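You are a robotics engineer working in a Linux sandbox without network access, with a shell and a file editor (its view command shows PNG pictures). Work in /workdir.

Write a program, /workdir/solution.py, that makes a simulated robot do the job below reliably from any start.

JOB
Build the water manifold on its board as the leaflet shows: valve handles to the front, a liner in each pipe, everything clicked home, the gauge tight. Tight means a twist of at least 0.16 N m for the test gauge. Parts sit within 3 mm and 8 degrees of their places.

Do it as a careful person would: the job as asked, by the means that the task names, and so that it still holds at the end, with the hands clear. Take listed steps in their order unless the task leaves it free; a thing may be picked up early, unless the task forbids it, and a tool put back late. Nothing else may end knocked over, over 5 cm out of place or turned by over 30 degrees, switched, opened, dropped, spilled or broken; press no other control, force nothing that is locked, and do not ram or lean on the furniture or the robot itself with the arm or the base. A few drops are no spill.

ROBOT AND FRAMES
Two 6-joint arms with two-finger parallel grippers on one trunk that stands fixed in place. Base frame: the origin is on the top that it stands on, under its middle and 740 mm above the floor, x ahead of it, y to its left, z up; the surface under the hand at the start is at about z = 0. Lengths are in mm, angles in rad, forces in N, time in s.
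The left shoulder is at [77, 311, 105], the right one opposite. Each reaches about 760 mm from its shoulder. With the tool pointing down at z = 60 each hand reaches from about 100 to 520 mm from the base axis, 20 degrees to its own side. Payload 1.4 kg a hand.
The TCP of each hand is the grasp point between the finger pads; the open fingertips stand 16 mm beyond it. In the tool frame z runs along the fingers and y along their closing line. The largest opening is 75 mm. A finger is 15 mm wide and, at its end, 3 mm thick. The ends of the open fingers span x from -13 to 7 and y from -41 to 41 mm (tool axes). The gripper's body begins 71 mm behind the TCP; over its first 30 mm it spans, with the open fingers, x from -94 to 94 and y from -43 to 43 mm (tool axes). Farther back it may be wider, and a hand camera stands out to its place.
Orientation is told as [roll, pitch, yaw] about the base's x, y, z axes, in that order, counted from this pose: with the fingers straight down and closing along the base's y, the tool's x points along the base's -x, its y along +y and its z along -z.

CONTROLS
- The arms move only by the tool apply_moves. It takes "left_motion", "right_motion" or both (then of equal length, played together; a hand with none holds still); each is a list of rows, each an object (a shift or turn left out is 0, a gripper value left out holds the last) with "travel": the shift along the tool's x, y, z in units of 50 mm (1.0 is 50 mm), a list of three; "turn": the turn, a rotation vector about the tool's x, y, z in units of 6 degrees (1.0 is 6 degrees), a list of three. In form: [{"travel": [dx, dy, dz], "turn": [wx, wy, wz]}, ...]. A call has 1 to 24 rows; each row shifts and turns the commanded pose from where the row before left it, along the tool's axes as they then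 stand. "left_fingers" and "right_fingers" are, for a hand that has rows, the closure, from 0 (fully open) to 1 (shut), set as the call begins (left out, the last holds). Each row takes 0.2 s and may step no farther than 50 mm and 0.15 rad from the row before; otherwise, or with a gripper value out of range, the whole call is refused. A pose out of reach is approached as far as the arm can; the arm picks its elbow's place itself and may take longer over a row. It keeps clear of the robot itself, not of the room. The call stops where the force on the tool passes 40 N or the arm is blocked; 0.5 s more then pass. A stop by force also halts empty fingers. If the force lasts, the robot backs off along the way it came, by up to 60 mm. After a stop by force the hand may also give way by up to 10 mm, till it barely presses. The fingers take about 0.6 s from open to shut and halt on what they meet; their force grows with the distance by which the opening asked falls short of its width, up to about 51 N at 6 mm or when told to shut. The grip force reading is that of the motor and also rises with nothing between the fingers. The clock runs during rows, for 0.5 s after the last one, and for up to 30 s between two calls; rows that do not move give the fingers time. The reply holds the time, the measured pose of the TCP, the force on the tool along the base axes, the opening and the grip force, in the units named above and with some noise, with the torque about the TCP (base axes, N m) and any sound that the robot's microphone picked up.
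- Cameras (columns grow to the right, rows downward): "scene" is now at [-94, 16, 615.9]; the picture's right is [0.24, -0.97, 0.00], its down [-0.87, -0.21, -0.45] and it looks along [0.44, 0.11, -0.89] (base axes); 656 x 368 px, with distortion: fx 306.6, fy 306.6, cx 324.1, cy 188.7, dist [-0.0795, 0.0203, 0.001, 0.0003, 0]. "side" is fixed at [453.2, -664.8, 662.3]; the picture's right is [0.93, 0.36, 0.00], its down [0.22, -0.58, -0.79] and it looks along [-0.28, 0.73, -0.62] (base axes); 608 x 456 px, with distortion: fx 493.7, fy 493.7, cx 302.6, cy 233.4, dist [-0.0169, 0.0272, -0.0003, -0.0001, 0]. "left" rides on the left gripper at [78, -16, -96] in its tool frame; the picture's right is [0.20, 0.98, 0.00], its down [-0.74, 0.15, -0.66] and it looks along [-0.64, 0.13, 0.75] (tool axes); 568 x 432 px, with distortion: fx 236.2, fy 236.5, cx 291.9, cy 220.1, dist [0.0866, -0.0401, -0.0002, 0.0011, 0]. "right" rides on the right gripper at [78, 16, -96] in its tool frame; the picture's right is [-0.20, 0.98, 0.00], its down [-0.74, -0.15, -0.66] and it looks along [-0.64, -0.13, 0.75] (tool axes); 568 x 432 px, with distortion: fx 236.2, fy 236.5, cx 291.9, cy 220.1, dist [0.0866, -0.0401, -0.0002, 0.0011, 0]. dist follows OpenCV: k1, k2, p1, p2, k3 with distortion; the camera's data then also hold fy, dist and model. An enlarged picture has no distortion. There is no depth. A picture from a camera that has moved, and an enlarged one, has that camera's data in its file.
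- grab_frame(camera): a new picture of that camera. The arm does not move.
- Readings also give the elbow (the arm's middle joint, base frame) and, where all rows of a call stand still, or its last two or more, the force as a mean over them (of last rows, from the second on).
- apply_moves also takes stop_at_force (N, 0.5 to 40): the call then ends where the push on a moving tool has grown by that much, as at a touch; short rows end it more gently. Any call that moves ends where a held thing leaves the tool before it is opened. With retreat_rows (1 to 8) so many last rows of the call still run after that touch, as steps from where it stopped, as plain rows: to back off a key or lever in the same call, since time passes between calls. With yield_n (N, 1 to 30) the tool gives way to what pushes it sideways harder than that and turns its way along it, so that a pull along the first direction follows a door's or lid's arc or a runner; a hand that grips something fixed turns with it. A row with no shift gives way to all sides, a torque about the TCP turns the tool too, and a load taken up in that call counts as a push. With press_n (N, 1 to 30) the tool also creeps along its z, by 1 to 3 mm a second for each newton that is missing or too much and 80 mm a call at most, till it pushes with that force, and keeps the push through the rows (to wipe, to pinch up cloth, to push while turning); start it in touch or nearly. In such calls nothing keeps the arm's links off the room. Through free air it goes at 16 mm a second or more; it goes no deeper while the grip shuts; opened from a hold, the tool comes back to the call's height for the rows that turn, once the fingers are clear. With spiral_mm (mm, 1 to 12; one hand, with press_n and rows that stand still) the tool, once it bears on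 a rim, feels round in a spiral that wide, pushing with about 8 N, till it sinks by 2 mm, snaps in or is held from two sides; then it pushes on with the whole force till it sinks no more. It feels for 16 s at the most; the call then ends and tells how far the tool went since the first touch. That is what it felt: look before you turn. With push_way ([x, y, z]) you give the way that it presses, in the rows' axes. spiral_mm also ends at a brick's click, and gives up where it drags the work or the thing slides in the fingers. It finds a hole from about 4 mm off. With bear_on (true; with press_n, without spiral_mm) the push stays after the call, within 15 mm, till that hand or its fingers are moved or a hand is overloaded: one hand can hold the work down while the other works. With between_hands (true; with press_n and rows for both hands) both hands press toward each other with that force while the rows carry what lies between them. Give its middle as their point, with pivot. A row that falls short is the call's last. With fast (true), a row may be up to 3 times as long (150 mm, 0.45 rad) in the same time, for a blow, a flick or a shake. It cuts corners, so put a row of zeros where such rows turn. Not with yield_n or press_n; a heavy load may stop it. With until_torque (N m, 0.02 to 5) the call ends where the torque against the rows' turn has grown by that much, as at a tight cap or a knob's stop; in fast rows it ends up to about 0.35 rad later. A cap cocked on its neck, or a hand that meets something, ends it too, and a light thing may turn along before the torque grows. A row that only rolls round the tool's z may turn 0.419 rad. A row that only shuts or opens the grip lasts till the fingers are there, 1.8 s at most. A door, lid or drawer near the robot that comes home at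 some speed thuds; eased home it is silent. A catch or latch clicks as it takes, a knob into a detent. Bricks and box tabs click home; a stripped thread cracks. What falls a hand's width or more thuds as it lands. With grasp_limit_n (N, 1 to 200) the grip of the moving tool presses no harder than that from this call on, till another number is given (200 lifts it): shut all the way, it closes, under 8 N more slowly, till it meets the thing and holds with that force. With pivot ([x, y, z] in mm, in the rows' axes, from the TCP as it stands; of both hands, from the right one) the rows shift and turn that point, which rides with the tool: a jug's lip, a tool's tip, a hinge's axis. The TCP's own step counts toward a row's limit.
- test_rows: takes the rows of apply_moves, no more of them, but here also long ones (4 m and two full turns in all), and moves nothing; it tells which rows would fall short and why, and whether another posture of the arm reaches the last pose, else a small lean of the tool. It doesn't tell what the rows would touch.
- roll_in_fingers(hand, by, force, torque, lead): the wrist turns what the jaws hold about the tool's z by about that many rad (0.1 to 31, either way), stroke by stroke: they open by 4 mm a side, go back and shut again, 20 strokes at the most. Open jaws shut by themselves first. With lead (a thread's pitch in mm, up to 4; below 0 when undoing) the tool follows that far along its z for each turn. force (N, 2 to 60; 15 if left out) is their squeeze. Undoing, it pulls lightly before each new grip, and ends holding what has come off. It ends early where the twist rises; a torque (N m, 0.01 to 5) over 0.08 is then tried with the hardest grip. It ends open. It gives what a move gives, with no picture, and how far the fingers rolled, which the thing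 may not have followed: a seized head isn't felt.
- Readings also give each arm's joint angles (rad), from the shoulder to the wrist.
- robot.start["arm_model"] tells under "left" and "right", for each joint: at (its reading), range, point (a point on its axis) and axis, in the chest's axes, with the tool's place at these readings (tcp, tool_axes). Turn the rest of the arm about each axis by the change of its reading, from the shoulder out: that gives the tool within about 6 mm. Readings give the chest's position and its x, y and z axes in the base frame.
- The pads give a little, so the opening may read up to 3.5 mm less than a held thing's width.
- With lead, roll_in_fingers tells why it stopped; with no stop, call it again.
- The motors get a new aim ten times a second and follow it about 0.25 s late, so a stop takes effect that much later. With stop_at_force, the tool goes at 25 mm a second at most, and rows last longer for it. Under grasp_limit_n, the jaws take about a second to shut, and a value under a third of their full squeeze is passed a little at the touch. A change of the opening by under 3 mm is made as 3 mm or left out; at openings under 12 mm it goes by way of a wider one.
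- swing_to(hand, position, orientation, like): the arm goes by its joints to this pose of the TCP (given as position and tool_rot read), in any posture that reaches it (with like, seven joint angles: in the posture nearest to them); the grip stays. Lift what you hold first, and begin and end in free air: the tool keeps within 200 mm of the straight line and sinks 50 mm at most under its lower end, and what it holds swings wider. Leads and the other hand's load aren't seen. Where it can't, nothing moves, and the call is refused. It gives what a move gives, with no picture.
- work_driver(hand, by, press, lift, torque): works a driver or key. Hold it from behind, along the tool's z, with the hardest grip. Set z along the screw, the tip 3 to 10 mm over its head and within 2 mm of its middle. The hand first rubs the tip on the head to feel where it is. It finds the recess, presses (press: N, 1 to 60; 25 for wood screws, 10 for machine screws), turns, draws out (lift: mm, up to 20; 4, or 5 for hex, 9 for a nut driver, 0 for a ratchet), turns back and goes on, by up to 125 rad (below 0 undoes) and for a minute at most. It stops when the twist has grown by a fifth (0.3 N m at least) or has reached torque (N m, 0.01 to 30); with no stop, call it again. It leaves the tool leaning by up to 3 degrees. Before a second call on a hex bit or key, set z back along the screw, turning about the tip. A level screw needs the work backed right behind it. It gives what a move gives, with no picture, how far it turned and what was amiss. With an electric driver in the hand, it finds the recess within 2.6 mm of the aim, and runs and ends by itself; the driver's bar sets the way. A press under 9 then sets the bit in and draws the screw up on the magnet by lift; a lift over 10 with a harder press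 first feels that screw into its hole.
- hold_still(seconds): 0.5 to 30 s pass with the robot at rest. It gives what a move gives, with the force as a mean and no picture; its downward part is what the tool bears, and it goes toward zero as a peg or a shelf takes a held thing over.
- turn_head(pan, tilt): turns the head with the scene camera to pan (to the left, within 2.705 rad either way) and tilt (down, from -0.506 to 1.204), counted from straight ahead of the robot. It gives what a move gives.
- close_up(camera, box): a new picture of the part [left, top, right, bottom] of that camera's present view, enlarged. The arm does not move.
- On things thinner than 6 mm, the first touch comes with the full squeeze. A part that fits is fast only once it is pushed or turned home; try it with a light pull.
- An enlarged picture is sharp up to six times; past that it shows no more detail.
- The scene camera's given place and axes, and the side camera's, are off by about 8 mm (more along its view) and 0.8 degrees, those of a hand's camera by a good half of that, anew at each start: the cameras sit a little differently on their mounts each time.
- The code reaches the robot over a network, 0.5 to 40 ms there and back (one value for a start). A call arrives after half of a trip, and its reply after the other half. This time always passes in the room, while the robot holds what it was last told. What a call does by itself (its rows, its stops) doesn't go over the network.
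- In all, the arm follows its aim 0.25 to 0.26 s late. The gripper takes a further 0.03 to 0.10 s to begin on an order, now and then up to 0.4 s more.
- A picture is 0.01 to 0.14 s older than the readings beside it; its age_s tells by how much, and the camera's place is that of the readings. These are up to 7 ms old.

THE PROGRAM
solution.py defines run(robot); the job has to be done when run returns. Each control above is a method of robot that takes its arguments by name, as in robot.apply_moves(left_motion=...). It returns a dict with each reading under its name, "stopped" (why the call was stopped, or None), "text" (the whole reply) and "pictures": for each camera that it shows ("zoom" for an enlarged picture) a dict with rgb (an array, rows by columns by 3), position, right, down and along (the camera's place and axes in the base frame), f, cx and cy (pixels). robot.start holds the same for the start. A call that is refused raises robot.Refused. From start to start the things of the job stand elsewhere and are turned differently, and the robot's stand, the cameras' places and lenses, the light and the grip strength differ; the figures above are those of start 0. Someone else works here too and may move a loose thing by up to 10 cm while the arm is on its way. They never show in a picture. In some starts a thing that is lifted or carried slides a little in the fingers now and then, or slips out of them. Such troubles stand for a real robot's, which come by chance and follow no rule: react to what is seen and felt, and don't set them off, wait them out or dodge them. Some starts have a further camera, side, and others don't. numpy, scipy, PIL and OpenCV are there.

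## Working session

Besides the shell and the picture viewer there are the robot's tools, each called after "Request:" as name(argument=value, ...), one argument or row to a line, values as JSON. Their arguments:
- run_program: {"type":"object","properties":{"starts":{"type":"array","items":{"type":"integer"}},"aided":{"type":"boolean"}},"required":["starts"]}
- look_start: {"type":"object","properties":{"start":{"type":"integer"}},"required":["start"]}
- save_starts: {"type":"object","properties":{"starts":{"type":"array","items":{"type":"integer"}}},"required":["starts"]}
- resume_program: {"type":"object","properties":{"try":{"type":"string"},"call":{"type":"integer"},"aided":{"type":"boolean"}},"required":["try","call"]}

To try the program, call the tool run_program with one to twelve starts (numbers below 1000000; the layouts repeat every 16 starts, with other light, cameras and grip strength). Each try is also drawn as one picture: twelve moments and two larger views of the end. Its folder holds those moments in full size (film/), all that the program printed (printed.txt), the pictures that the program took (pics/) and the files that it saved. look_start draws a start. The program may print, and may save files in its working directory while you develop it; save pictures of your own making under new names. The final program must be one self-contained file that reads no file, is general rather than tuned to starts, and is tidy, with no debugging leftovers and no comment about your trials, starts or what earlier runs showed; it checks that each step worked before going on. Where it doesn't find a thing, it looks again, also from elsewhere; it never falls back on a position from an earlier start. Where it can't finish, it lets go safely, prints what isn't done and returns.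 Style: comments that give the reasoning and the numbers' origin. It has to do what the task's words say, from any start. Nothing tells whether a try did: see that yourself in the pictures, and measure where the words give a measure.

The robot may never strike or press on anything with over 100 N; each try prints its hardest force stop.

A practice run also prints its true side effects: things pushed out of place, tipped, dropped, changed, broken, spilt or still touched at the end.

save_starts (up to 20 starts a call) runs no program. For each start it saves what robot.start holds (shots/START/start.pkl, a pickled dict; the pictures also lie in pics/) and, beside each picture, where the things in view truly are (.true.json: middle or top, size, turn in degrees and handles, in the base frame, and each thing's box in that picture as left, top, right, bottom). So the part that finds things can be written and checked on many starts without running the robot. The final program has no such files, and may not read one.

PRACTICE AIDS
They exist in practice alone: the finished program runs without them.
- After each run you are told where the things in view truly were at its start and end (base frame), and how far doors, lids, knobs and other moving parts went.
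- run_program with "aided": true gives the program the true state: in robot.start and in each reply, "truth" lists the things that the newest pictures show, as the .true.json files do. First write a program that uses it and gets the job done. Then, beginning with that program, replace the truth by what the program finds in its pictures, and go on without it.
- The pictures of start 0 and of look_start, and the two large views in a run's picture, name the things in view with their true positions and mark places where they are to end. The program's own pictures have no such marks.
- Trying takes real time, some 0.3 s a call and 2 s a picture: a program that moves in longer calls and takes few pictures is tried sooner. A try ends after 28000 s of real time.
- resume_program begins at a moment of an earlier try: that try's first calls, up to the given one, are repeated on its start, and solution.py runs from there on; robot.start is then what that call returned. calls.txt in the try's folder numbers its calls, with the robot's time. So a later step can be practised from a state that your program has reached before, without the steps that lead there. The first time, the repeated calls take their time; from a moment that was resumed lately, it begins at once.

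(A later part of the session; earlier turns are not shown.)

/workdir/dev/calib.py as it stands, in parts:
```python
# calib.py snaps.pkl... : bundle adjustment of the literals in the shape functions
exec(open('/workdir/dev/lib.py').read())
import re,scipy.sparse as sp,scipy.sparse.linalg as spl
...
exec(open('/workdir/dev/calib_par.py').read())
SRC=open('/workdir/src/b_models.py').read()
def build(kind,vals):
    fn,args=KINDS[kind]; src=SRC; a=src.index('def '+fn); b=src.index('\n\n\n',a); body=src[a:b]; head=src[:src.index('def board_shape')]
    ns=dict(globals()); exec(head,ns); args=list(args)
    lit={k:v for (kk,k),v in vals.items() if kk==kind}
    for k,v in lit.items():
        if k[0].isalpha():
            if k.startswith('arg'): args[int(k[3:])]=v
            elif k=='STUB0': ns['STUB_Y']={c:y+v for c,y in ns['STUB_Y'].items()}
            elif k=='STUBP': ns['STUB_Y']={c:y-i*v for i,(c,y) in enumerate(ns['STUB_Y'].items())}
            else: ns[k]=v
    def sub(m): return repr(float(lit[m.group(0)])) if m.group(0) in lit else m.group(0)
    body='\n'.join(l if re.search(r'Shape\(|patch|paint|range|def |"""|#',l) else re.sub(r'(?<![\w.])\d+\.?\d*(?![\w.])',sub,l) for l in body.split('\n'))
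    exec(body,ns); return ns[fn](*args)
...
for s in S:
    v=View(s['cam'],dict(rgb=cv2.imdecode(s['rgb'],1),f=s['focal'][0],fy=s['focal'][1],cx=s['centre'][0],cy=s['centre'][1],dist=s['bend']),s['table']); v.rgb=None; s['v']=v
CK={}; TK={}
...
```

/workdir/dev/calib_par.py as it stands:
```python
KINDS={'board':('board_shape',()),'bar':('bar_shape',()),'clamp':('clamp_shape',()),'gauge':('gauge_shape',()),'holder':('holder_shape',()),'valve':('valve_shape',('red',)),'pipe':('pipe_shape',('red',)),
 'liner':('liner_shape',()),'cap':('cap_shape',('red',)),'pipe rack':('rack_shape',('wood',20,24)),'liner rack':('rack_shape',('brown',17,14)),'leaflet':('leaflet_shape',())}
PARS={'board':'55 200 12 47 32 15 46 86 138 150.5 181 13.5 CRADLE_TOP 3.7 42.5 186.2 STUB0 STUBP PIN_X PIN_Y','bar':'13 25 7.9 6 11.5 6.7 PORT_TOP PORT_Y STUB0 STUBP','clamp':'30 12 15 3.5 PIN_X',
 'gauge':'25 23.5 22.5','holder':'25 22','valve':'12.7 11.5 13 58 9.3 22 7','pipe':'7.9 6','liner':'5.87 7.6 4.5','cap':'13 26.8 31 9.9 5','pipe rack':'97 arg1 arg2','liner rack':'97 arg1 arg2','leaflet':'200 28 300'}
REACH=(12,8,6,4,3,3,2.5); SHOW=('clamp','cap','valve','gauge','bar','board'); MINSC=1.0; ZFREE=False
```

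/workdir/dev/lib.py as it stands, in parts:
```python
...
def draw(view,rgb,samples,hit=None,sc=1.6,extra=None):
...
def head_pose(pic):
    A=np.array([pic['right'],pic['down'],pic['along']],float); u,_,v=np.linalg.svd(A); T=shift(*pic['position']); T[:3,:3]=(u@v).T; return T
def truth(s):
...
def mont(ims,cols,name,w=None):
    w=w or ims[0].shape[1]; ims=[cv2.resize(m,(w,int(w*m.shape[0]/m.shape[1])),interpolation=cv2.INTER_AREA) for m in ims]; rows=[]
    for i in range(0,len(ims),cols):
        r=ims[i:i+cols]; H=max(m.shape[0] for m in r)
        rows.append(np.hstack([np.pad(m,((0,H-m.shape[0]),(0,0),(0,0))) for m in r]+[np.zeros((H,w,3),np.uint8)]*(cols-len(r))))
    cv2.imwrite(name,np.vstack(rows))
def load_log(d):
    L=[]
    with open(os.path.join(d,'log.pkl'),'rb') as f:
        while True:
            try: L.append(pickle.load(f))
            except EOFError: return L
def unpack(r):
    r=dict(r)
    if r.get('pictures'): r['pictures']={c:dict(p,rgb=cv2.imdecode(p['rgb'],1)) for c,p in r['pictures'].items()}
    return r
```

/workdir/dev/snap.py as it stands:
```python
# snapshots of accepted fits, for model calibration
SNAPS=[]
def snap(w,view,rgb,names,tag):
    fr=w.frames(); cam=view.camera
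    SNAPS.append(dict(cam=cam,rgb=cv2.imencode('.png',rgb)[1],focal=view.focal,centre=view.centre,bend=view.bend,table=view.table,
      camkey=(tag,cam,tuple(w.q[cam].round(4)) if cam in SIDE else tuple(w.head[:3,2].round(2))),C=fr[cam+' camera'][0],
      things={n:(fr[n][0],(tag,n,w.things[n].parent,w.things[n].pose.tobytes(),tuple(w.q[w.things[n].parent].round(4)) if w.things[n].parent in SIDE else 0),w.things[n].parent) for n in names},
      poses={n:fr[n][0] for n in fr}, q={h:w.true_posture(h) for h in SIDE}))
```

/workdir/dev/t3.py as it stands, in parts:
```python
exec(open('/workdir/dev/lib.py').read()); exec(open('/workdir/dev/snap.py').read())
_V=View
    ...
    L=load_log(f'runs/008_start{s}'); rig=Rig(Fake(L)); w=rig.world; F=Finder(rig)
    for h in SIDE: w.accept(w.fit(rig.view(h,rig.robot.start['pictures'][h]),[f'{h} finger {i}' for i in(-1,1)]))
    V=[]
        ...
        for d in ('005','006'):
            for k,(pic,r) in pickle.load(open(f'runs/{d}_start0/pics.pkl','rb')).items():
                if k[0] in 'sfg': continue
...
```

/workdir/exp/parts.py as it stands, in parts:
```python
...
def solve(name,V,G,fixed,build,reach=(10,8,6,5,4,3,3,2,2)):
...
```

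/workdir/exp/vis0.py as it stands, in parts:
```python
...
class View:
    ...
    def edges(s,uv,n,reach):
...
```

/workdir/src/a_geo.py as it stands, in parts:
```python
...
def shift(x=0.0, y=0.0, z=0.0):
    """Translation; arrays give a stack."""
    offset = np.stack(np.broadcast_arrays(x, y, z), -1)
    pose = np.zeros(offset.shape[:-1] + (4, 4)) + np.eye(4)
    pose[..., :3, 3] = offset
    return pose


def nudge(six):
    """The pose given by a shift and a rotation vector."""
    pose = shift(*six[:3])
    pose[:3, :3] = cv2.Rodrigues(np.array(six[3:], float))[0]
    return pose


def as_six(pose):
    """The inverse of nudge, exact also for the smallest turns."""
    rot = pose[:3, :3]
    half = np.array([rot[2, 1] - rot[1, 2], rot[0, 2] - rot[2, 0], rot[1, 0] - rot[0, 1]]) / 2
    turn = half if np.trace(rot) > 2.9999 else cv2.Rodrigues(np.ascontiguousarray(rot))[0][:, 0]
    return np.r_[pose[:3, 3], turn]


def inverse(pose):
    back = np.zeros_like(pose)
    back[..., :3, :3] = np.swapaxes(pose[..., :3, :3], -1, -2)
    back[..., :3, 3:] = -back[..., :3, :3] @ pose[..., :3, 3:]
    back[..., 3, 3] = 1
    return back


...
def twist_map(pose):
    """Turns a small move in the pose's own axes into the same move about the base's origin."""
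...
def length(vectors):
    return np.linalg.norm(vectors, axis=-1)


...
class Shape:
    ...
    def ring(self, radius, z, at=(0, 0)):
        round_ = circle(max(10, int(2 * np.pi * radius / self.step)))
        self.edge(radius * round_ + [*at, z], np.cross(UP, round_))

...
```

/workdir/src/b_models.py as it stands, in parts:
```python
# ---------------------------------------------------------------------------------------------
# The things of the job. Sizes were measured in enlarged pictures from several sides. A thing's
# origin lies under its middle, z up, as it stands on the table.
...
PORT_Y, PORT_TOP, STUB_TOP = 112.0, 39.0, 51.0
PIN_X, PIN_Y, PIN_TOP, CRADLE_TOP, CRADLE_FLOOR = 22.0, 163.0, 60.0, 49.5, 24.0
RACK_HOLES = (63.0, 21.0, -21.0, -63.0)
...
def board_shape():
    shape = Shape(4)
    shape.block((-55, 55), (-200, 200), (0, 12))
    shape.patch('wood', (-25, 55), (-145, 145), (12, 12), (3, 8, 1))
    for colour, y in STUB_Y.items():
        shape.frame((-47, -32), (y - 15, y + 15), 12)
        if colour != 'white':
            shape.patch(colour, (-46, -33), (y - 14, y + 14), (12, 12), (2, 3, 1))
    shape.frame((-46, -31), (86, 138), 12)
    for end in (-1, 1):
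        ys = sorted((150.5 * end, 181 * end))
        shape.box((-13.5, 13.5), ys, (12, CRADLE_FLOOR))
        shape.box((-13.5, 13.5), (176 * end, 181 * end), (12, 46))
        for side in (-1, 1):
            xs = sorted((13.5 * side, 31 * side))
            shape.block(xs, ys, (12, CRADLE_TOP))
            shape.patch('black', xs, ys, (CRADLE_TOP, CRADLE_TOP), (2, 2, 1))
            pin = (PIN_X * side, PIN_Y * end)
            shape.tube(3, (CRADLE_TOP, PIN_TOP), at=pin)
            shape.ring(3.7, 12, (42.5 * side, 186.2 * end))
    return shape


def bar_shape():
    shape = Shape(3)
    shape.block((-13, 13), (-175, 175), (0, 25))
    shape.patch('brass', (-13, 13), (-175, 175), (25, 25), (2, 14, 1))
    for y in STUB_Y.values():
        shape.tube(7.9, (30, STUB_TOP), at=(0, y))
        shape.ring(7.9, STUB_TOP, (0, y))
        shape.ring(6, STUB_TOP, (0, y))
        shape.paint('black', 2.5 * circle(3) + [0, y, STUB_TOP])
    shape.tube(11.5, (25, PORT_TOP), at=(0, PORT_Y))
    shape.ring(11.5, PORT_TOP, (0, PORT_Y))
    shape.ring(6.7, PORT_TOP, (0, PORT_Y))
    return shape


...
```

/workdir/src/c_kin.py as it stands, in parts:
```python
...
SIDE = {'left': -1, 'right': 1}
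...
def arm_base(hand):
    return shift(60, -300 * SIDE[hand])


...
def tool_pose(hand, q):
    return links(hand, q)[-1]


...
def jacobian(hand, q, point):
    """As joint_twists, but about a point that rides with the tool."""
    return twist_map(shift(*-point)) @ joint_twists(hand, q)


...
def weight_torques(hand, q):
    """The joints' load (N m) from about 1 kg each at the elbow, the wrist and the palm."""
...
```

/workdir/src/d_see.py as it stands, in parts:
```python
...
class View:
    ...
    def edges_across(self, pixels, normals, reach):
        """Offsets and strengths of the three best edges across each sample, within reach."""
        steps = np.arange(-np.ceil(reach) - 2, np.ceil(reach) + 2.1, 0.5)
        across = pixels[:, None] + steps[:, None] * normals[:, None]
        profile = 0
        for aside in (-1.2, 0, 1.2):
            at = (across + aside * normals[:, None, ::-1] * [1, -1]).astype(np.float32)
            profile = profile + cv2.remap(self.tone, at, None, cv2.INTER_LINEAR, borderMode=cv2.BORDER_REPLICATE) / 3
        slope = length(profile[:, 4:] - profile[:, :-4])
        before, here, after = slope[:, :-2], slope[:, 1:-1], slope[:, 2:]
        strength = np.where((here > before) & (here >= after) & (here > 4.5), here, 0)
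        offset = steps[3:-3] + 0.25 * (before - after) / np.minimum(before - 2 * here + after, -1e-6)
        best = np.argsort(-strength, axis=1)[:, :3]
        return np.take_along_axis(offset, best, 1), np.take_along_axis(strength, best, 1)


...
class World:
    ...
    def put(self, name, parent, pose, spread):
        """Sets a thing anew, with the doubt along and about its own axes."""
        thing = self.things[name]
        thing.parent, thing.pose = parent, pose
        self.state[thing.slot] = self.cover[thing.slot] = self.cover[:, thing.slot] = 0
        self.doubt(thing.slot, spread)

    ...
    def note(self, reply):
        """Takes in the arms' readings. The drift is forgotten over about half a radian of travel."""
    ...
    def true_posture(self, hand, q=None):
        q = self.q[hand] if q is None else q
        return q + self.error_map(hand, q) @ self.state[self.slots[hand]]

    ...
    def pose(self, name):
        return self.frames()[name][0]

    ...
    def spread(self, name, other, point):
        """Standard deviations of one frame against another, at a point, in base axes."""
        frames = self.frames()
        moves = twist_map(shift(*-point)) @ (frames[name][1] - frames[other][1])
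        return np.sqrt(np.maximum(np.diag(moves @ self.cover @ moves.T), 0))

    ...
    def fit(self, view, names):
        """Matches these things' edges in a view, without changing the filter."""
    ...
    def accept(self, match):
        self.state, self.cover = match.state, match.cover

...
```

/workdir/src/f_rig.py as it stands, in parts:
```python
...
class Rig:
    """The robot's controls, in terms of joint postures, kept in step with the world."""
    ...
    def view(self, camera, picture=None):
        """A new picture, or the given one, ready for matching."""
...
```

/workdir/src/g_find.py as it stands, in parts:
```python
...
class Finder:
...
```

View /workdir/view/m.png

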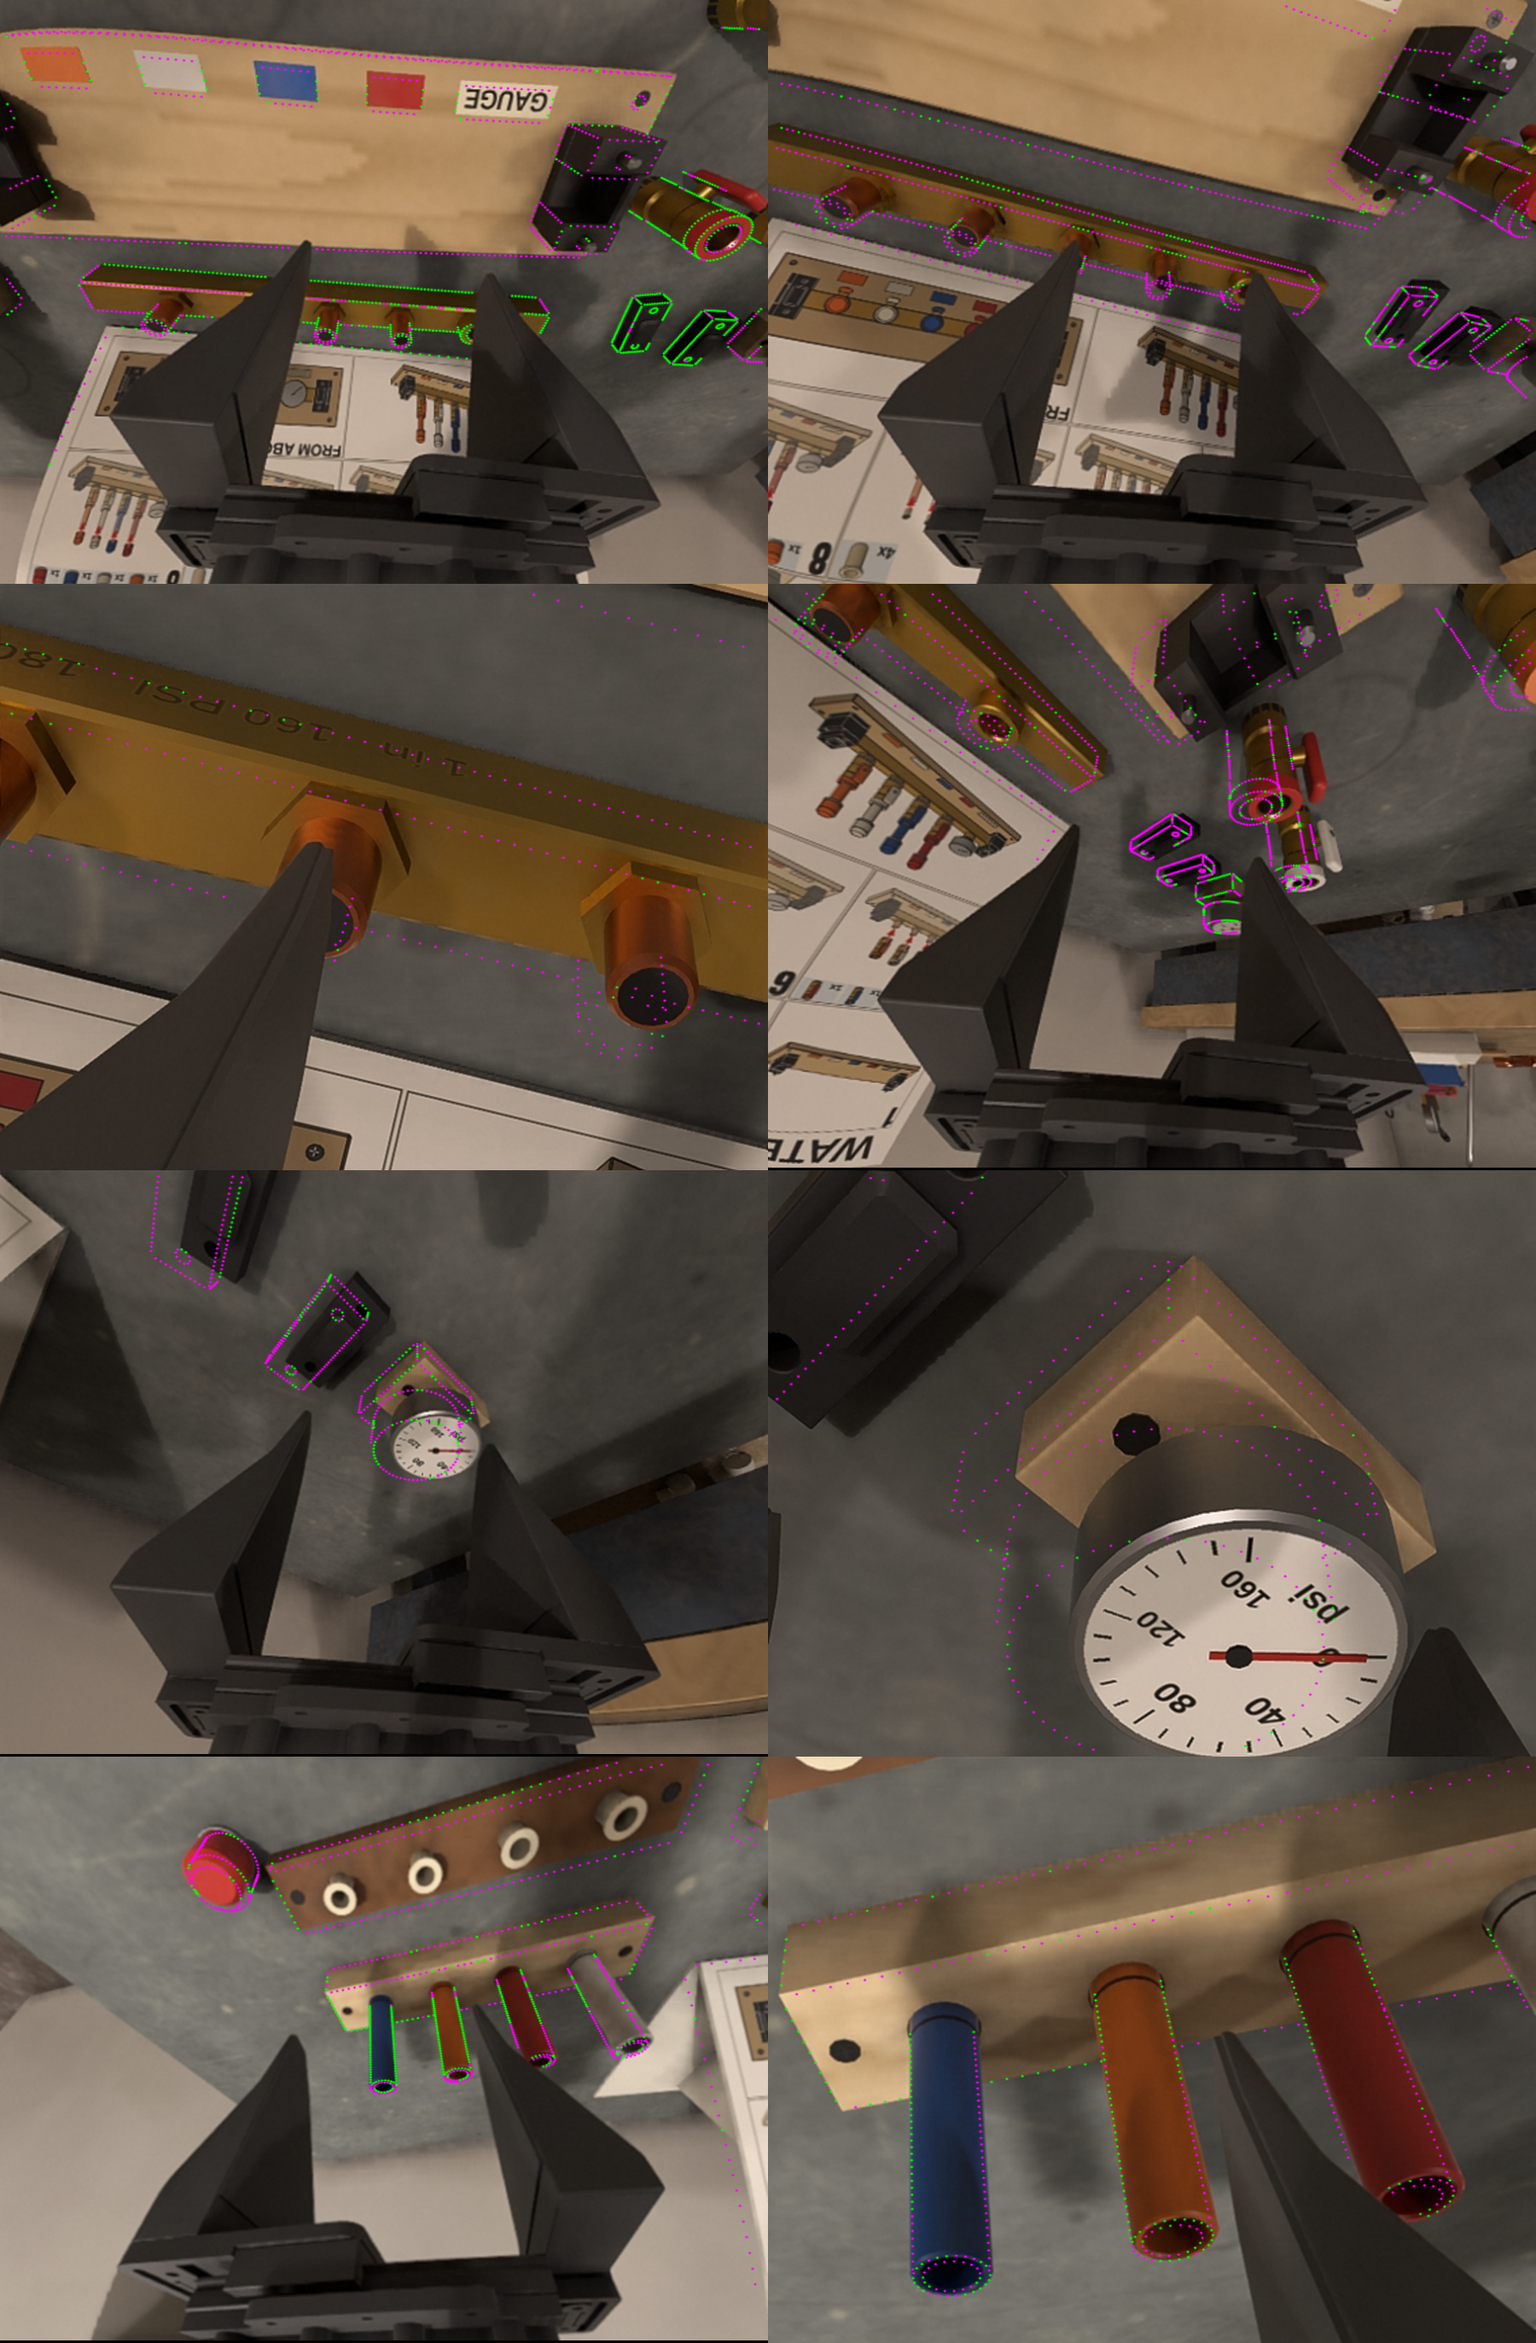

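```bash
cd /workdir; export OMP_NUM_THREADS=1; python3 - <<'E'
s=open('src/b_models.py').read()
a=s.index('def board_shape'); b=s.index('def bar_shape')
body=s[a:b].replace('(0, 12))','(0, 14))').replace('(12, 12)','(14, 14)').replace(', 12)',', 14)').replace('(12, C','(14, C').replace('(12, 46','(14, 48').replace('ring(3.7, 12','ring(3.7, 14')
s=s[:a]+body+s[b:]
s=s.replace("22.0, 163.0, 60.0, 49.5, 24.0","22.0, 163.0, 62.0, 51.5, 26.0")
open('src/b_models.py','w').write(s)
s=open('src/d_see.py').read()
s=s.replace("profile = profile + cv2.remap(self.tone,","profile = profile + cv2.remap(self.rgb,")
s=s.replace("""        slope = length(profile[:, 4:] - profile[:, :-4])
""","""        # Plain values place an edge without bias; its strength is taken against the local level.
        slope = length(profile[:, 4:] - profile[:, :-4])
        level = 0.5 + profile.mean((1, 2))[:, None]
        slope *= 100 / level
""")
open('src/d_see.py','w').write(s)
E
cat > dev/t4.py <<'E'
exec(open('/workdir/dev/lib.py').read()); exec(open('/workdir/dev/snap.py').read())
_V=View
class View(_V):
    def __init__(s,c,p,t): _V.__init__(s,c,p,t); s.table=t; s.raw=p['rgb']
class Fake:
    def __init__(s,L): s.start=unpack(L[0][2])
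World.DRIFT=np.array([.01,.01,.01,.025,.025,.025])
L=load_log('runs/008_start0'); rig=Rig(Fake(L)); w=rig.world; F=Finder(rig)
for h in SIDE: w.accept(w.fit(rig.view(h,rig.robot.start['pictures'][h]),[f'{h} finger {i}' for i in(-1,1)]))
w.put('board','table',shift(255,145),(.3,.3,0,0,0,.001))
st,cv=w.state.copy(),w.cover.copy(); ims=[]
for d in ('005','006'):
    for k,(pic,r) in pickle.load(open(f'runs/{d}_start0/pics.pkl','rb')).items():
        if k[0] in 'sfg' or '_' in k: continue
        w.state,w.cover=st.copy(),cv.copy()
        w.note(r); h=min(SIDE,key=lambda h:length(w.pose(h+' camera')[:3,3]-pic['position']))
        v=rig.view(h,pic); m=w.fit(v,['board'])
        if m.state is None or m.shown['board']<.2: continue
        w.accept(m); print(k,h,'%.2f %.2f'%(m.shown['board'],m.edges['board']),w.q[h].round(2),((w.true_posture(h)-w.q[h])*1e3).round(0),weight_torques(h,w.q[h]).round(1)[1:],w.spread(h,'board',w.pose(h)[:3,3])[:3].round(1))
        ims.append(draw(v,pic['rgb'],m.samples,m.hit)); snap(w,v,v.raw,['board'],0)
mont(ims[:12],3,'view/m.png',640); pickle.dump(SNAPS,open('dev/snaps2.pkl','wb'))
E
python3 dev/t4.py; sed -i "s/'board':'55 200 12/'board':'55 200/" dev/calib_par.py; python3 dev/calib.py dev/snaps2.pkl | head -2
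```

```text
left0 left 0.51 0.81 [ 0.08 -0.07  1.9   1.3   1.57  0.08] [ -8.  57. -31.  38.   5.  25.] [ 4.5  5.1  0.   0.  -0. ] [0.3 0.2 0.3]
left1 left 0.79 0.66 [0.43 0.02 1.82 1.3  1.57 0.26] [-26.  48. -24.  38.  13.   6.] [ 5.2  5.   0.   0.  -0. ] [0.2 0.2 0.2]
left2 left 0.48 0.72 [0.83 0.17 1.64 1.16 1.62 0.3 ] [-32.  32.  -7.  46.  12.  -4.] [ 6.7  5.3  0.2 -0.  -0. ] [0.2 0.2 0.3]
left3 left 0.24 0.85 [ 0.6  -0.66  2.12  0.93  1.75  0.17] [-31.  24.  31.  10.  -4.   0.] [ 0.8  5.7  1.  -0.1 -0. ] [0.6 1.  0.5]
left5 left 0.54 0.82 [ 0.87 -0.17  2.01  1.1   2.06  1.16] [-40.  21.  19.   2.  16. -26.] [ 4.   5.3  0.3 -0.3  0. ] [0.2 0.2 0.2]
left6 left 0.64 0.68 [ 0.14 -0.39  2.22  1.14  1.27 -1.05] [-17.  64.  -9.  22.   3.  10.] [2.3 5.3 0.2 0.2 0. ] [0.2 0.2 0.2]
left7 left 0.42 0.70 [ 0.12 -0.2   2.11  1.23  1.57  0.99] [-15.  54. -16.  18.   5.  11.] [3.5 5.  0.  0.  0. ] [0.3 0.2 0.3]
right0 right 0.37 0.82 [0.81 0.37 1.39 1.37 1.58 0.81] [-24.  15.   4.   9.  -7.  27.] [ 7.9  5.   0.  -0.  -0. ] [0.3 0.2 0.3]
right1 right 0.70 0.76 [1.02 0.59 1.05 1.35 1.65 0.5 ] [-12.   2.  22.   4.   5.  35.] [ 9.6  5.2  0.2 -0.1 -0. ] [0.2 0.2 0.2]
right2 right 0.23 0.73 [ 1.14 -0.04  1.7   0.81  1.99  0.48] [-40. -59.  49.  34. -37.  13.] [ 5.5  5.8  0.8 -0.2  0. ] [1.3 0.6 1.4]
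right5 right 0.66 0.66 [ 0.99  0.17  1.72  0.91  1.44 -0.38] [-12.   6.  17.   4.   2.  31.] [6.8 5.5 0.5 0.1 0. ] [0.2 0.2 0.3]
right6 right 0.28 0.62 [0.99 0.18 1.59 1.35 1.92 1.51] [-25.   0.   8.  14. -18.  24.] [ 6.5  5.1  0.  -0.2 -0. ] [0.4 0.4 0.4]
a left 0.37 0.66 [0.33 0.22 1.63 1.28 1.57 0.33] [-13.   6.   1.  20.  18.  18.] [ 6.8  5.   0.  -0.  -0. ] [0.3 0.4 0.5]
b left 0.26 0.68 [-0.07 -0.25  2.13  1.06  1.96  1.11] [ 12.  67. -28.  33.   6.  38.] [ 3.3  5.3  0.3 -0.2 -0. ] [0.2 0.2 0.2]
e0 right 0.60 0.59 [ 1.07 -0.55  2.42  0.86  1.63 -0.18] [-36.   8.  28. -16. -13.  10.] [ 1.5  5.6  0.6 -0.  -0. ] [0.4 0.5 0.4]
e right 0.61 0.57 [ 1.08 -0.54  2.42  0.85  1.63 -0.18] [-38.   6.  29. -15. -15.  10.] [ 1.5  5.6  0.6 -0.  -0. ] [0.5 0.5 0.4]Traceback (most recent call last):
  File "/workdir/dev/calib.py", line 60, in <module>
    noise=np.hypot(.35,.12*sc); off,st=v.edges_across(u,nn,reach*max(1,noise.mean()))
                                       ~~~~~~~~~~~~~~^^^^^^^^^^^^^^^^^^^^^^^^^^^^^^^^
  File "/workdir/src/d_see.py", line 88, in edges_across
    profile = profile + cv2.remap(self.rgb, at, None, cv2.INTER_LINEAR, borderMode=cv2.BORDER_REPLICATE) / 3
                        ~~~~~~~~~^^^^^^^^^^^^^^^^^^^^^^^^^^^^^^^^^^^^^^^^^^^^^^^^^^^^^^^^^^^^^^^^^^^^^^^
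cv2.error: OpenCV(4.12.0) /io/opencv/modules/imgproc/src/imgwarp.cpp:694: error: (-215:Assertion failed) !ssize.empty() in function 'remapBilinear'
```

View /workdir/view/m.png

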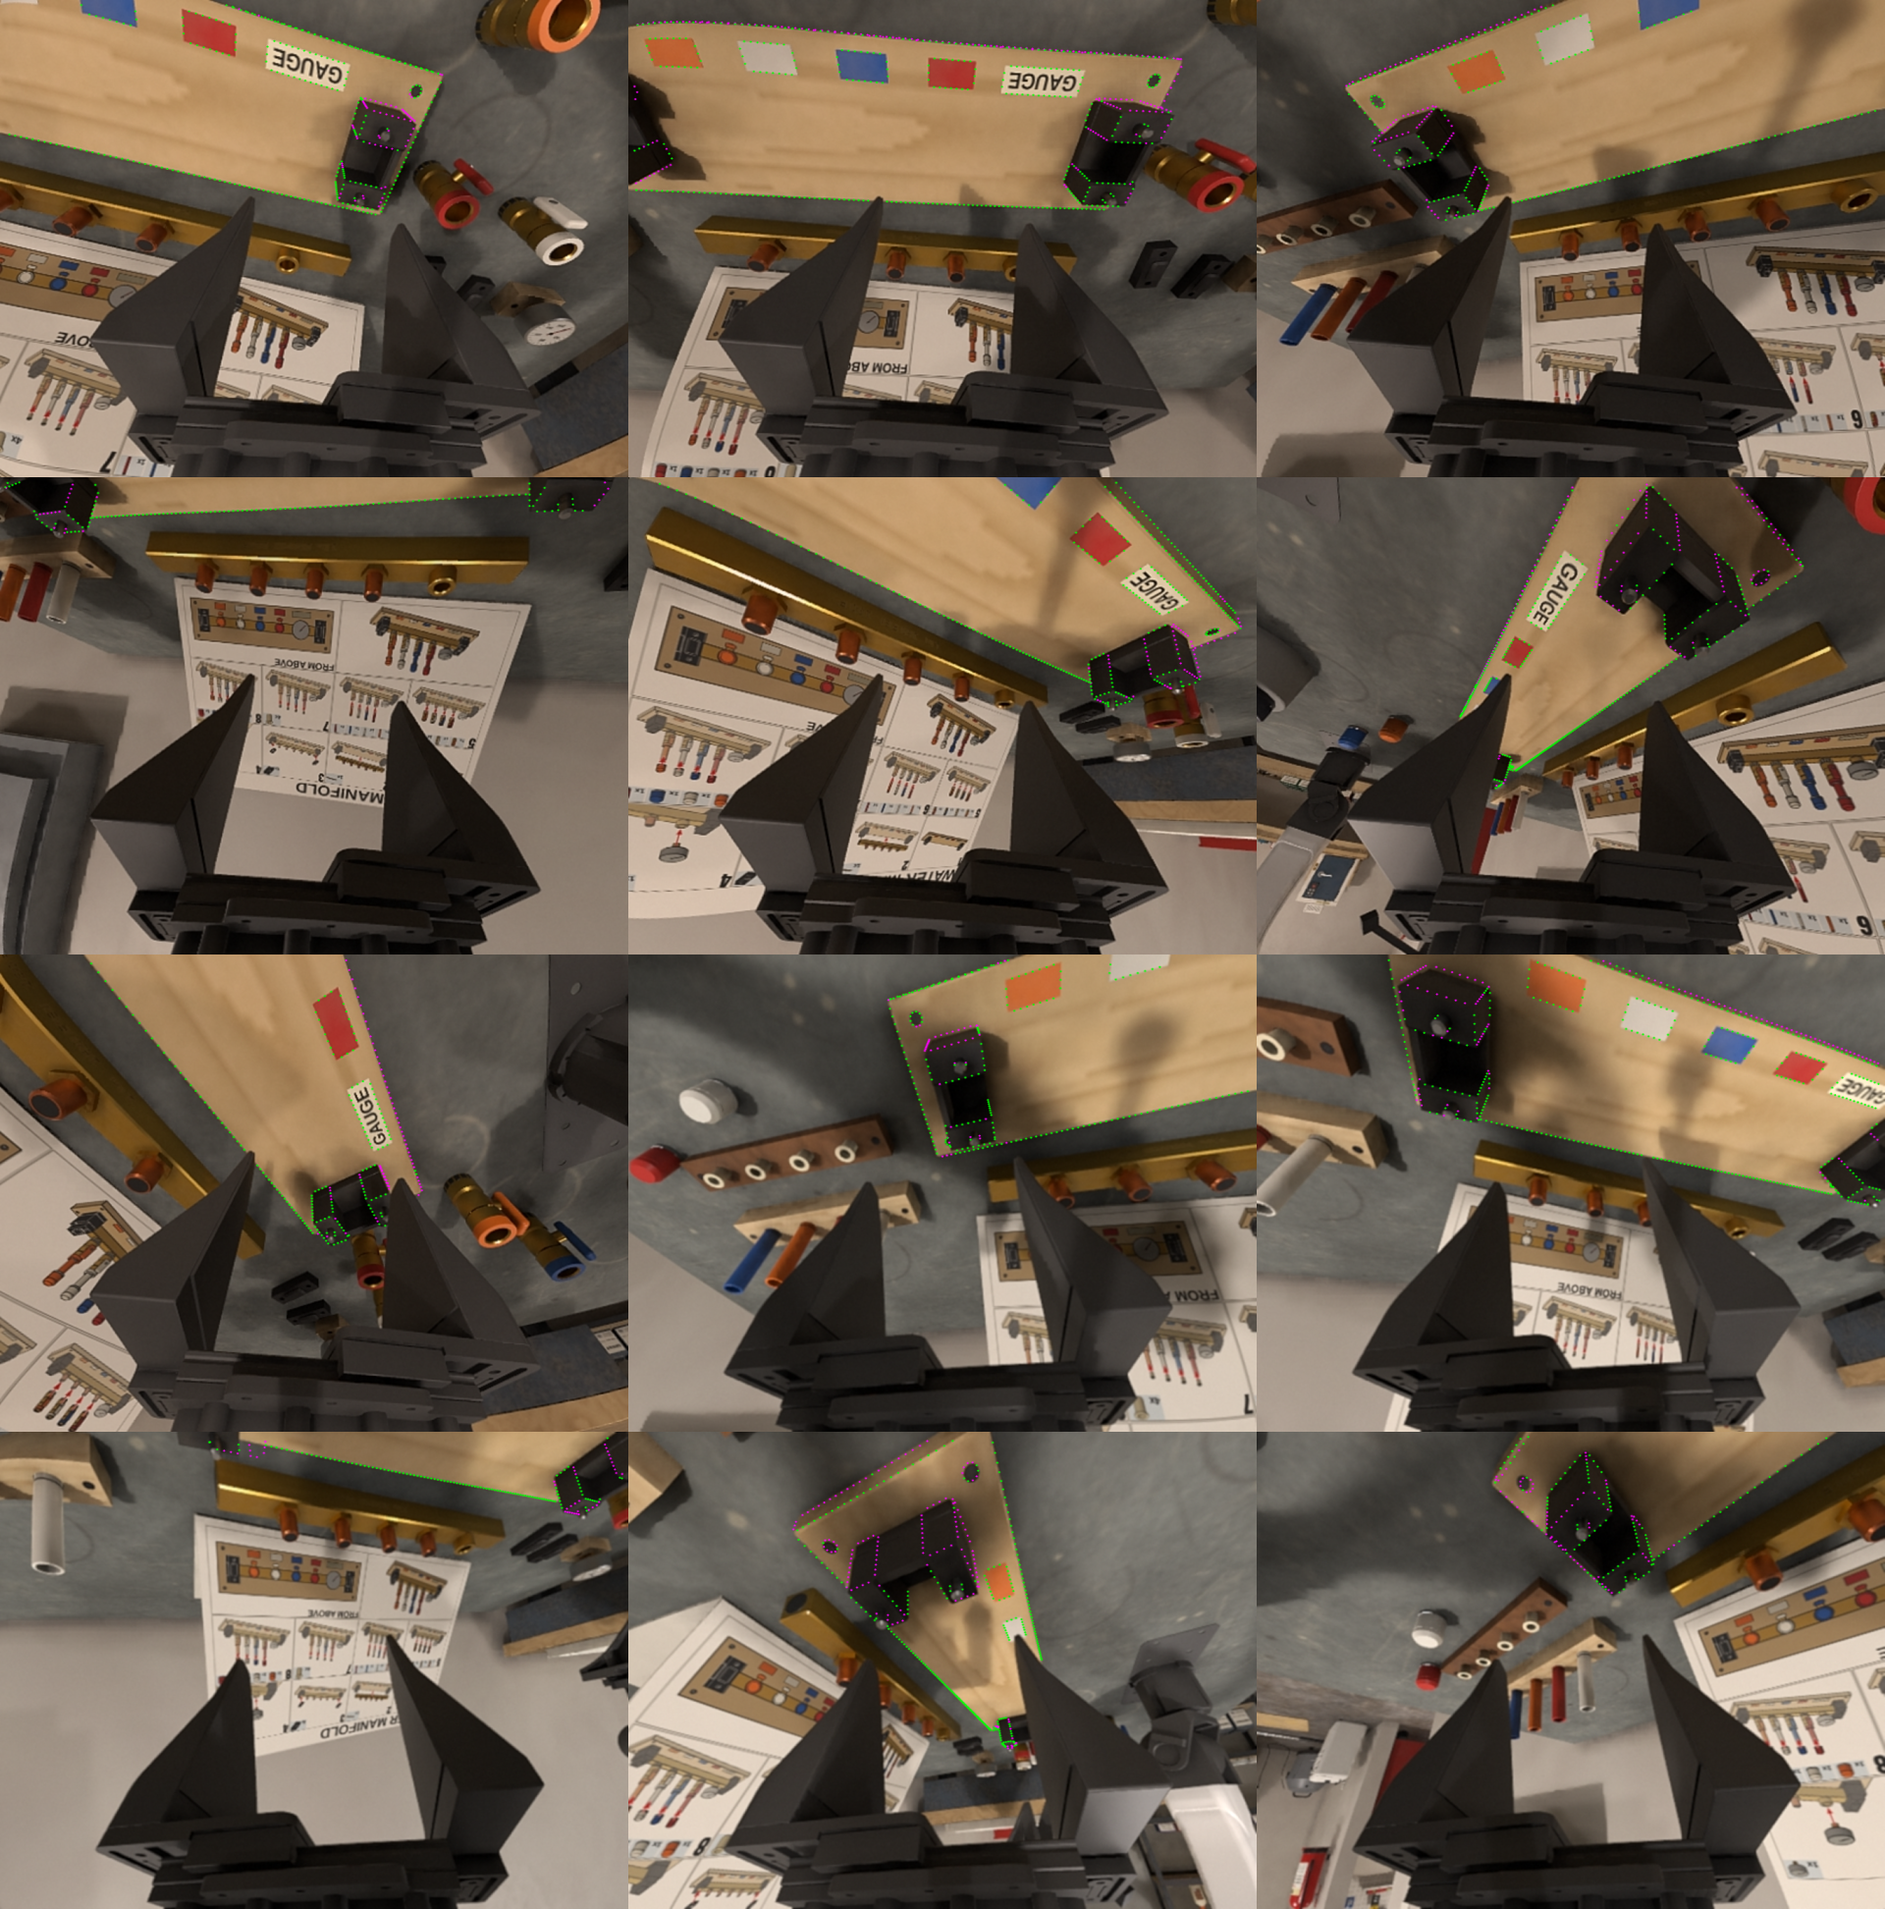

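```bash
cd /workdir; export OMP_NUM_THREADS=1; sed -i "s/v.rgb=None; /v.tone=None; /" dev/calib.py;  python3 dev/calib.py dev/snaps2.pkl | head -2 | cut -c1-600; cat > dev/t5.py <<'E'
exec(open('/workdir/dev/lib.py').read())
S=pickle.load(open('dev/snaps2.pkl','rb')); CK,TK=pickle.load(open('dev/calib_out.pkl','rb'))
t=list(TK.values())[0]; fix=t[1]@inverse(t[1]@nudge(t[2]))
D={'left':[],'right':[]}
for s in S:
    h=s['cam']; q=np.array(s['camkey'][2]); c=CK[s['camkey']]; C=fix@c[1]@nudge(c[2]); T=C@inverse(s['C'])@s['poses'][h]; R=tool_pose(h,q)
    e=np.r_[T[:3,3]-R[:3,3],as_six(T@inverse(R))[3:]]; D[h].append((q,e))
    print(h,R[:3,3].round(0),q.round(2),'base',e[:3].round(1),(e[3:]*1e3).round(0),'tool',(R[:3,:3].T@e[:3]).round(1),(R[:3,:3].T@e[3:]*1e3).round(0))
Wt=np.array([1,1,1,200,200,200.])
def feats(h,q,kind):
    R=tool_pose(h,q); p=R[:3,3]; J=jacobian(h,q,p); M=twist_map(shift(*-p))
    return {'off':J*.03,'flex':J*weight_torques(h,q)*[0,.003,.005,.015,.015,.015],'gain':J*(q-[0,0,1.5,0,1.57,0])*.02,'base':M@twist_map(arm_base(h))*[8,8,8,.02,.02,.02],'tool':M@twist_map(R)*[5,5,5,.03,.03,.03],
      'rot':np.eye(6)*[5,5,5,.03,.03,.03],'sin':np.hstack([J*np.sin(q),J*np.cos(q)])*.02}[kind]
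import itertools
for h in D:
  for ks in (['off'],['base'],['tool'],['rot'],['off','flex'],['off','base'],['off','tool'],['base','tool'],['off','gain'],['off','base','tool'],['off','flex','base'],['off','flex','tool'],['off','flex','gain'],['off','flex','base','tool']):
    d=[x for i,x in enumerate(D[h]) if not(h=='right' and i==2)]
    A=np.vstack([np.hstack([feats(h,q,k) for k in ks])*Wt[:,None] for q,e in d]); y=np.concatenate([e*Wt for q,e in d])
    x=np.linalg.solve(A.T@A/.5+np.eye(A.shape[1]),A.T@y/.5); r=(y-A@x).reshape(-1,6)
    print(h,ks,r.std(0).round(1),round(length(x),1),x.round(1) if len(ks)==2 and 'off' in ks else '')
E
python3 dev/t5.py
```

```text
board hit 0.80 55->56.38(0.05) 200->206.35(0.18) 47->48.57(0.05) 32->33.04(0.05) 15->15.50(0.03) 46->47.64(0.06) 86->88.41(0.13) 138->142.13(0.16) 150.5->154.67(0.14) 181->186.48(0.17) 13.5->13.83(0.03) CRADLE_TOP->53.09(0.07) 3.7->3.76(0.04) 42.5->44.28(0.07) 186.2->191.58(0.18) STUB0->1.42(0.10) STUBP->1.65(0.07) PIN_X->22.66(0.04) PIN_Y->167.89(0.16)
     0:0.0 2:0.9 3:0.6 4:0.8 5:1.0 6:0.6 7:1.0 8:0.7 9:0.7 10:0.0 11:0.7 12:1.0 13:1.0 14:1.0 15:1.0 16:1.0 17:1.0 18:1.0 19:1.0 20:1.0 21:1.0 22:1.0 23:1.0 24:1.0 25:1.0 26:1.0 27:1.0 28:1.0 29:0.0 30:1.0 31:1.0 32:0.0 34:0.8 35:0.6 36:0.5 37:0.7 38:1.0 39:0.6 40:0.8 41:0.7 42:0.0 43:0.8 44:0.9 45:0.5 46:0.8 47:0.8 49:0.7 51:0.8 52:0.8 53:0.8 54:0.4 55:0.1 56:0.8 57:0.8 58:0.9 59:0.4 60:0.5 61:0.9 62:1.0 64:1.0 65:0.7 66:0.9 67:0.4 68:0.8 69:1.0 70:0.6 71:0.7 72:0.5 73:0.2 74:0.4 75:0.4 76:0.7 77:1.0 79:1.0 81:0.9 82:0.8 83:0.9 84:0.5 85:0.7 86:0.1 87:0.9 88:1.0 89:0.6 90:0.4 91:0.8
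left [271. 280. 122.] [ 0.08 -0.07  1.9   1.3   1.57  0.08] base [-2.3  4.8  2.9] [10. 62. 33.] tool [ 2.2  4.8 -3. ] [-11.  62. -33.]
left [270. 191. 120.] [0.43 0.02 1.82 1.3  1.57 0.26] base [-0.5  9.4  2.3] [36. 52. 32.] tool [ 2.1  9.2 -2.3] [-27.  58. -32.]
left [270.  64. 120.] [0.83 0.17 1.64 1.16 1.62 0.3 ] base [ 0.6 13.2 -2.1] [61. 40. 29.] tool [ 6.4 11.8  1. ] [-38.  65. -23.]
left [261. 191. 199.] [ 0.6  -0.66  2.12  0.93  1.75  0.17] base [ -3.7  11.8 -12.9] [27. 54. 23.] tool [14.4  9.8  3.9] [-21.  60. -11.]
left [259. 128. 121.] [ 0.87 -0.17  2.01  1.1   2.06  1.16] base [ 2.3 13.  -5.9] [58. 20. 23.] tool [-2.8 11.5  8.2] [-65.  -0.  10.]
left [249. 260. 100.] [ 0.14 -0.39  2.22  1.14  1.27 -1.05] base [-5.3 10.3 -4.4] [12. 80. 29.] tool [12.3 -1.4  0.2] [ 57.  39. -52.]
left [249. 239.  99.] [ 0.12 -0.2   2.11  1.23  1.57  0.99] base [-0.   3.9 -0.2] [13. 62. 28.] tool [-3.   2.5  0.2] [-55.  30. -28.]
right [271. -32. 121.] [0.81 0.37 1.39 1.37 1.58 0.81] base [ 1.4 -9.2  1.2] [-20.  19. -50.] tool [-1.4 -9.2 -1.1] [20. 19. 50.]
right [269.  57. 121.] [1.02 0.59 1.05 1.35 1.65 0.5 ] base [-1.  -9.8 -1.1] [-21.  14. -47.] tool [ 5.8 -8.1  0.1] [19. 22. 45.]
right [260.  19. 199.] [ 1.14 -0.04  1.7   0.81  1.99  0.48] base [ -3.7 -29.6   0.8] [  6.  40. -21.] tool [ 12.1 -23.9 -13.1] [-3. 32. 32.]
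right [250.   2. 103.] [ 0.99  0.17  1.72  0.91  1.44 -0.38] base [ -1.8 -14.9  -3.4] [-19.  27. -41.] tool [15.2 -0.9 -2.1] [-7. 24. 47.]
right [247. -39. 130.] [0.99 0.18 1.59 1.35 1.92 1.51] base [-0.3 -9.4  1.3] [ -8.  19. -49.] tool [-4.5 -8.3  0.3] [32. 12. 40.]
left [329. 192. 110.] [0.33 0.22 1.63 1.28 1.57 0.33] base [-0.6  9.   3.5] [22. 39. 29.] tool [ 0.6  9.  -3.5] [-22.  39. -29.]
left [292. 344. 101.] [-0.07 -0.25  2.13  1.06  1.96  1.11] base [ 1.3  1.5 -5.2] [-15.  60.  24.] tool [ 0.5 -0.6  5.5] [-57.  35.  -1.]
right [ 168. -141.   79.] [ 1.07 -0.55  2.42  0.86  1.63 -0.18] base [ -3.3 -17.5  -5.6] [-11.  23. -39.] tool [18.5 -2.3 -1.3] [-2. 23. 41.]
right [ 167. -138.   78.] [ 1.08 -0.54  2.42  0.85  1.63 -0.18] base [ -4.1 -18.5  -5.5] [ -9.  25. -41.] tool [19.6 -1.8 -2.1] [-4. 23. 44.]
left ['off'] [3.2 2.9 4.  1.6 1.9 0.8] 2.3 
left ['base'] [3.4 4.4 5.7 4.5 3.2 0.7] 3.4 
left ['tool'] [5.5 2.6 4.2 5.2 5.4 1.6] 2.3 
left ['rot'] [2.3 4.  5.  4.5 3.2 0.7] 2.8 
left ['off', 'flex'] [2.9 2.7 2.1 2.2 2.  0.7] 5.2 [-0.8  1.7 -3.2  1.6  0.2  0.2  0.  -1.1  2.7  0.7  1.   0. ]
left ['off', 'base'] [0.9 1.8 1.3 0.8 1.5 0.4] 5.5 [ 0.2  0.8 -1.5  3.8  0.2  1.2  2.2  0.6 -1.8 -0.3 -1.5 -0.1]
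left ['off', 'tool'] [2.4 2.8 3.6 2.  1.7 0.7] 2.6 [-1.2  1.4 -0.4  1.1  0.3 -0.   0.5 -0.6 -1.1  0.3 -0.   0.2]
left ['base', 'tool'] [1.6 3.8 3.7 4.  3.8 1. ] 3.5 
left ['off', 'gain'] [3.4 2.2 2.4 2.2 2.  1.2] 3.7 [-0.6  1.1 -0.8  2.5  0.3  0.2 -0.7 -1.6 -0.2 -1.1 -0.7 -0.1]
left ['off', 'base', 'tool'] [0.6 1.  1.  0.7 1.4 0.4] 4.2 
left ['off', 'flex', 'base'] [0.8 1.3 0.9 0.8 1.4 0.4] 5.8 
left ['off', 'flex', 'tool'] [2.3 2.6 1.9 2.6 1.5 0.8] 4.7 
left ['off', 'flex', 'gain'] [2.8 2.1 2.  2.2 2.1 1.2] 6.1 
left ['off', 'flex', 'base', 'tool'] [0.6 0.9 0.8 0.8 1.2 0.4] 4.6 
right ['off'] [1.8 4.1 1.5 0.8 0.7 0.6] 1.8 
right ['base'] [2.1 5.1 4.1 1.1 0.9 0.8] 2.8 
right ['tool'] [7.1 2.8 2.4 1.7 1.5 1. ] 2.6 
right ['rot'] [1.8 3.9 2.9 1.1 0.9 0.8] 3.2 
right ['off', 'flex'] [1.4 2.3 0.6 1.3 1.1 0.7] 4.2 [-0.7 -1.4 -0.9  0.3 -0.1  0.8  0.   1.   2.1  2.5  1.4  0. ]
right ['off', 'base'] [1.6 1.9 1.3 0.7 1.3 0.3] 4.6 [-0.   0.1  2.6 -1.5 -0.8  1.7  1.2 -1.3  2.  -0.3 -1.2 -0. ]
right ['off', 'tool'] [1.7 2.2 1.3 0.9 0.8 0.6] 3.0 [-0.8 -0.3  1.8 -0.5 -0.   0.4  0.2  0.2 -2.  -0.1 -0.1  0.4]
right ['base', 'tool'] [0.7 1.4 3.  0.9 0.9 0.9] 3.7 
right ['off', 'gain'] [2.1 1.4 0.9 0.8 0.7 0.2] 3.5 [-0.8 -0.9  0.6  1.6 -0.   0.8  0.2  2.1  1.2 -0.9 -0.9  0.3]
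right ['off', 'base', 'tool'] [0.7 1.1 1.3 0.3 0.5 0.2] 3.7 
right ['off', 'flex', 'base'] [1.2 1.5 0.7 1.  1.1 0.3] 4.4 
right ['off', 'flex', 'tool'] [1.6 1.7 0.7 0.7 0.7 0.5] 4.1 
right ['off', 'flex', 'gain'] [1.9 1.2 0.7 0.9 0.9 0.2] 3.4 
right ['off', 'flex', 'base', 'tool'] [0.7 0.9 0.9 0.3 0.3 0.3] 3.7 
```

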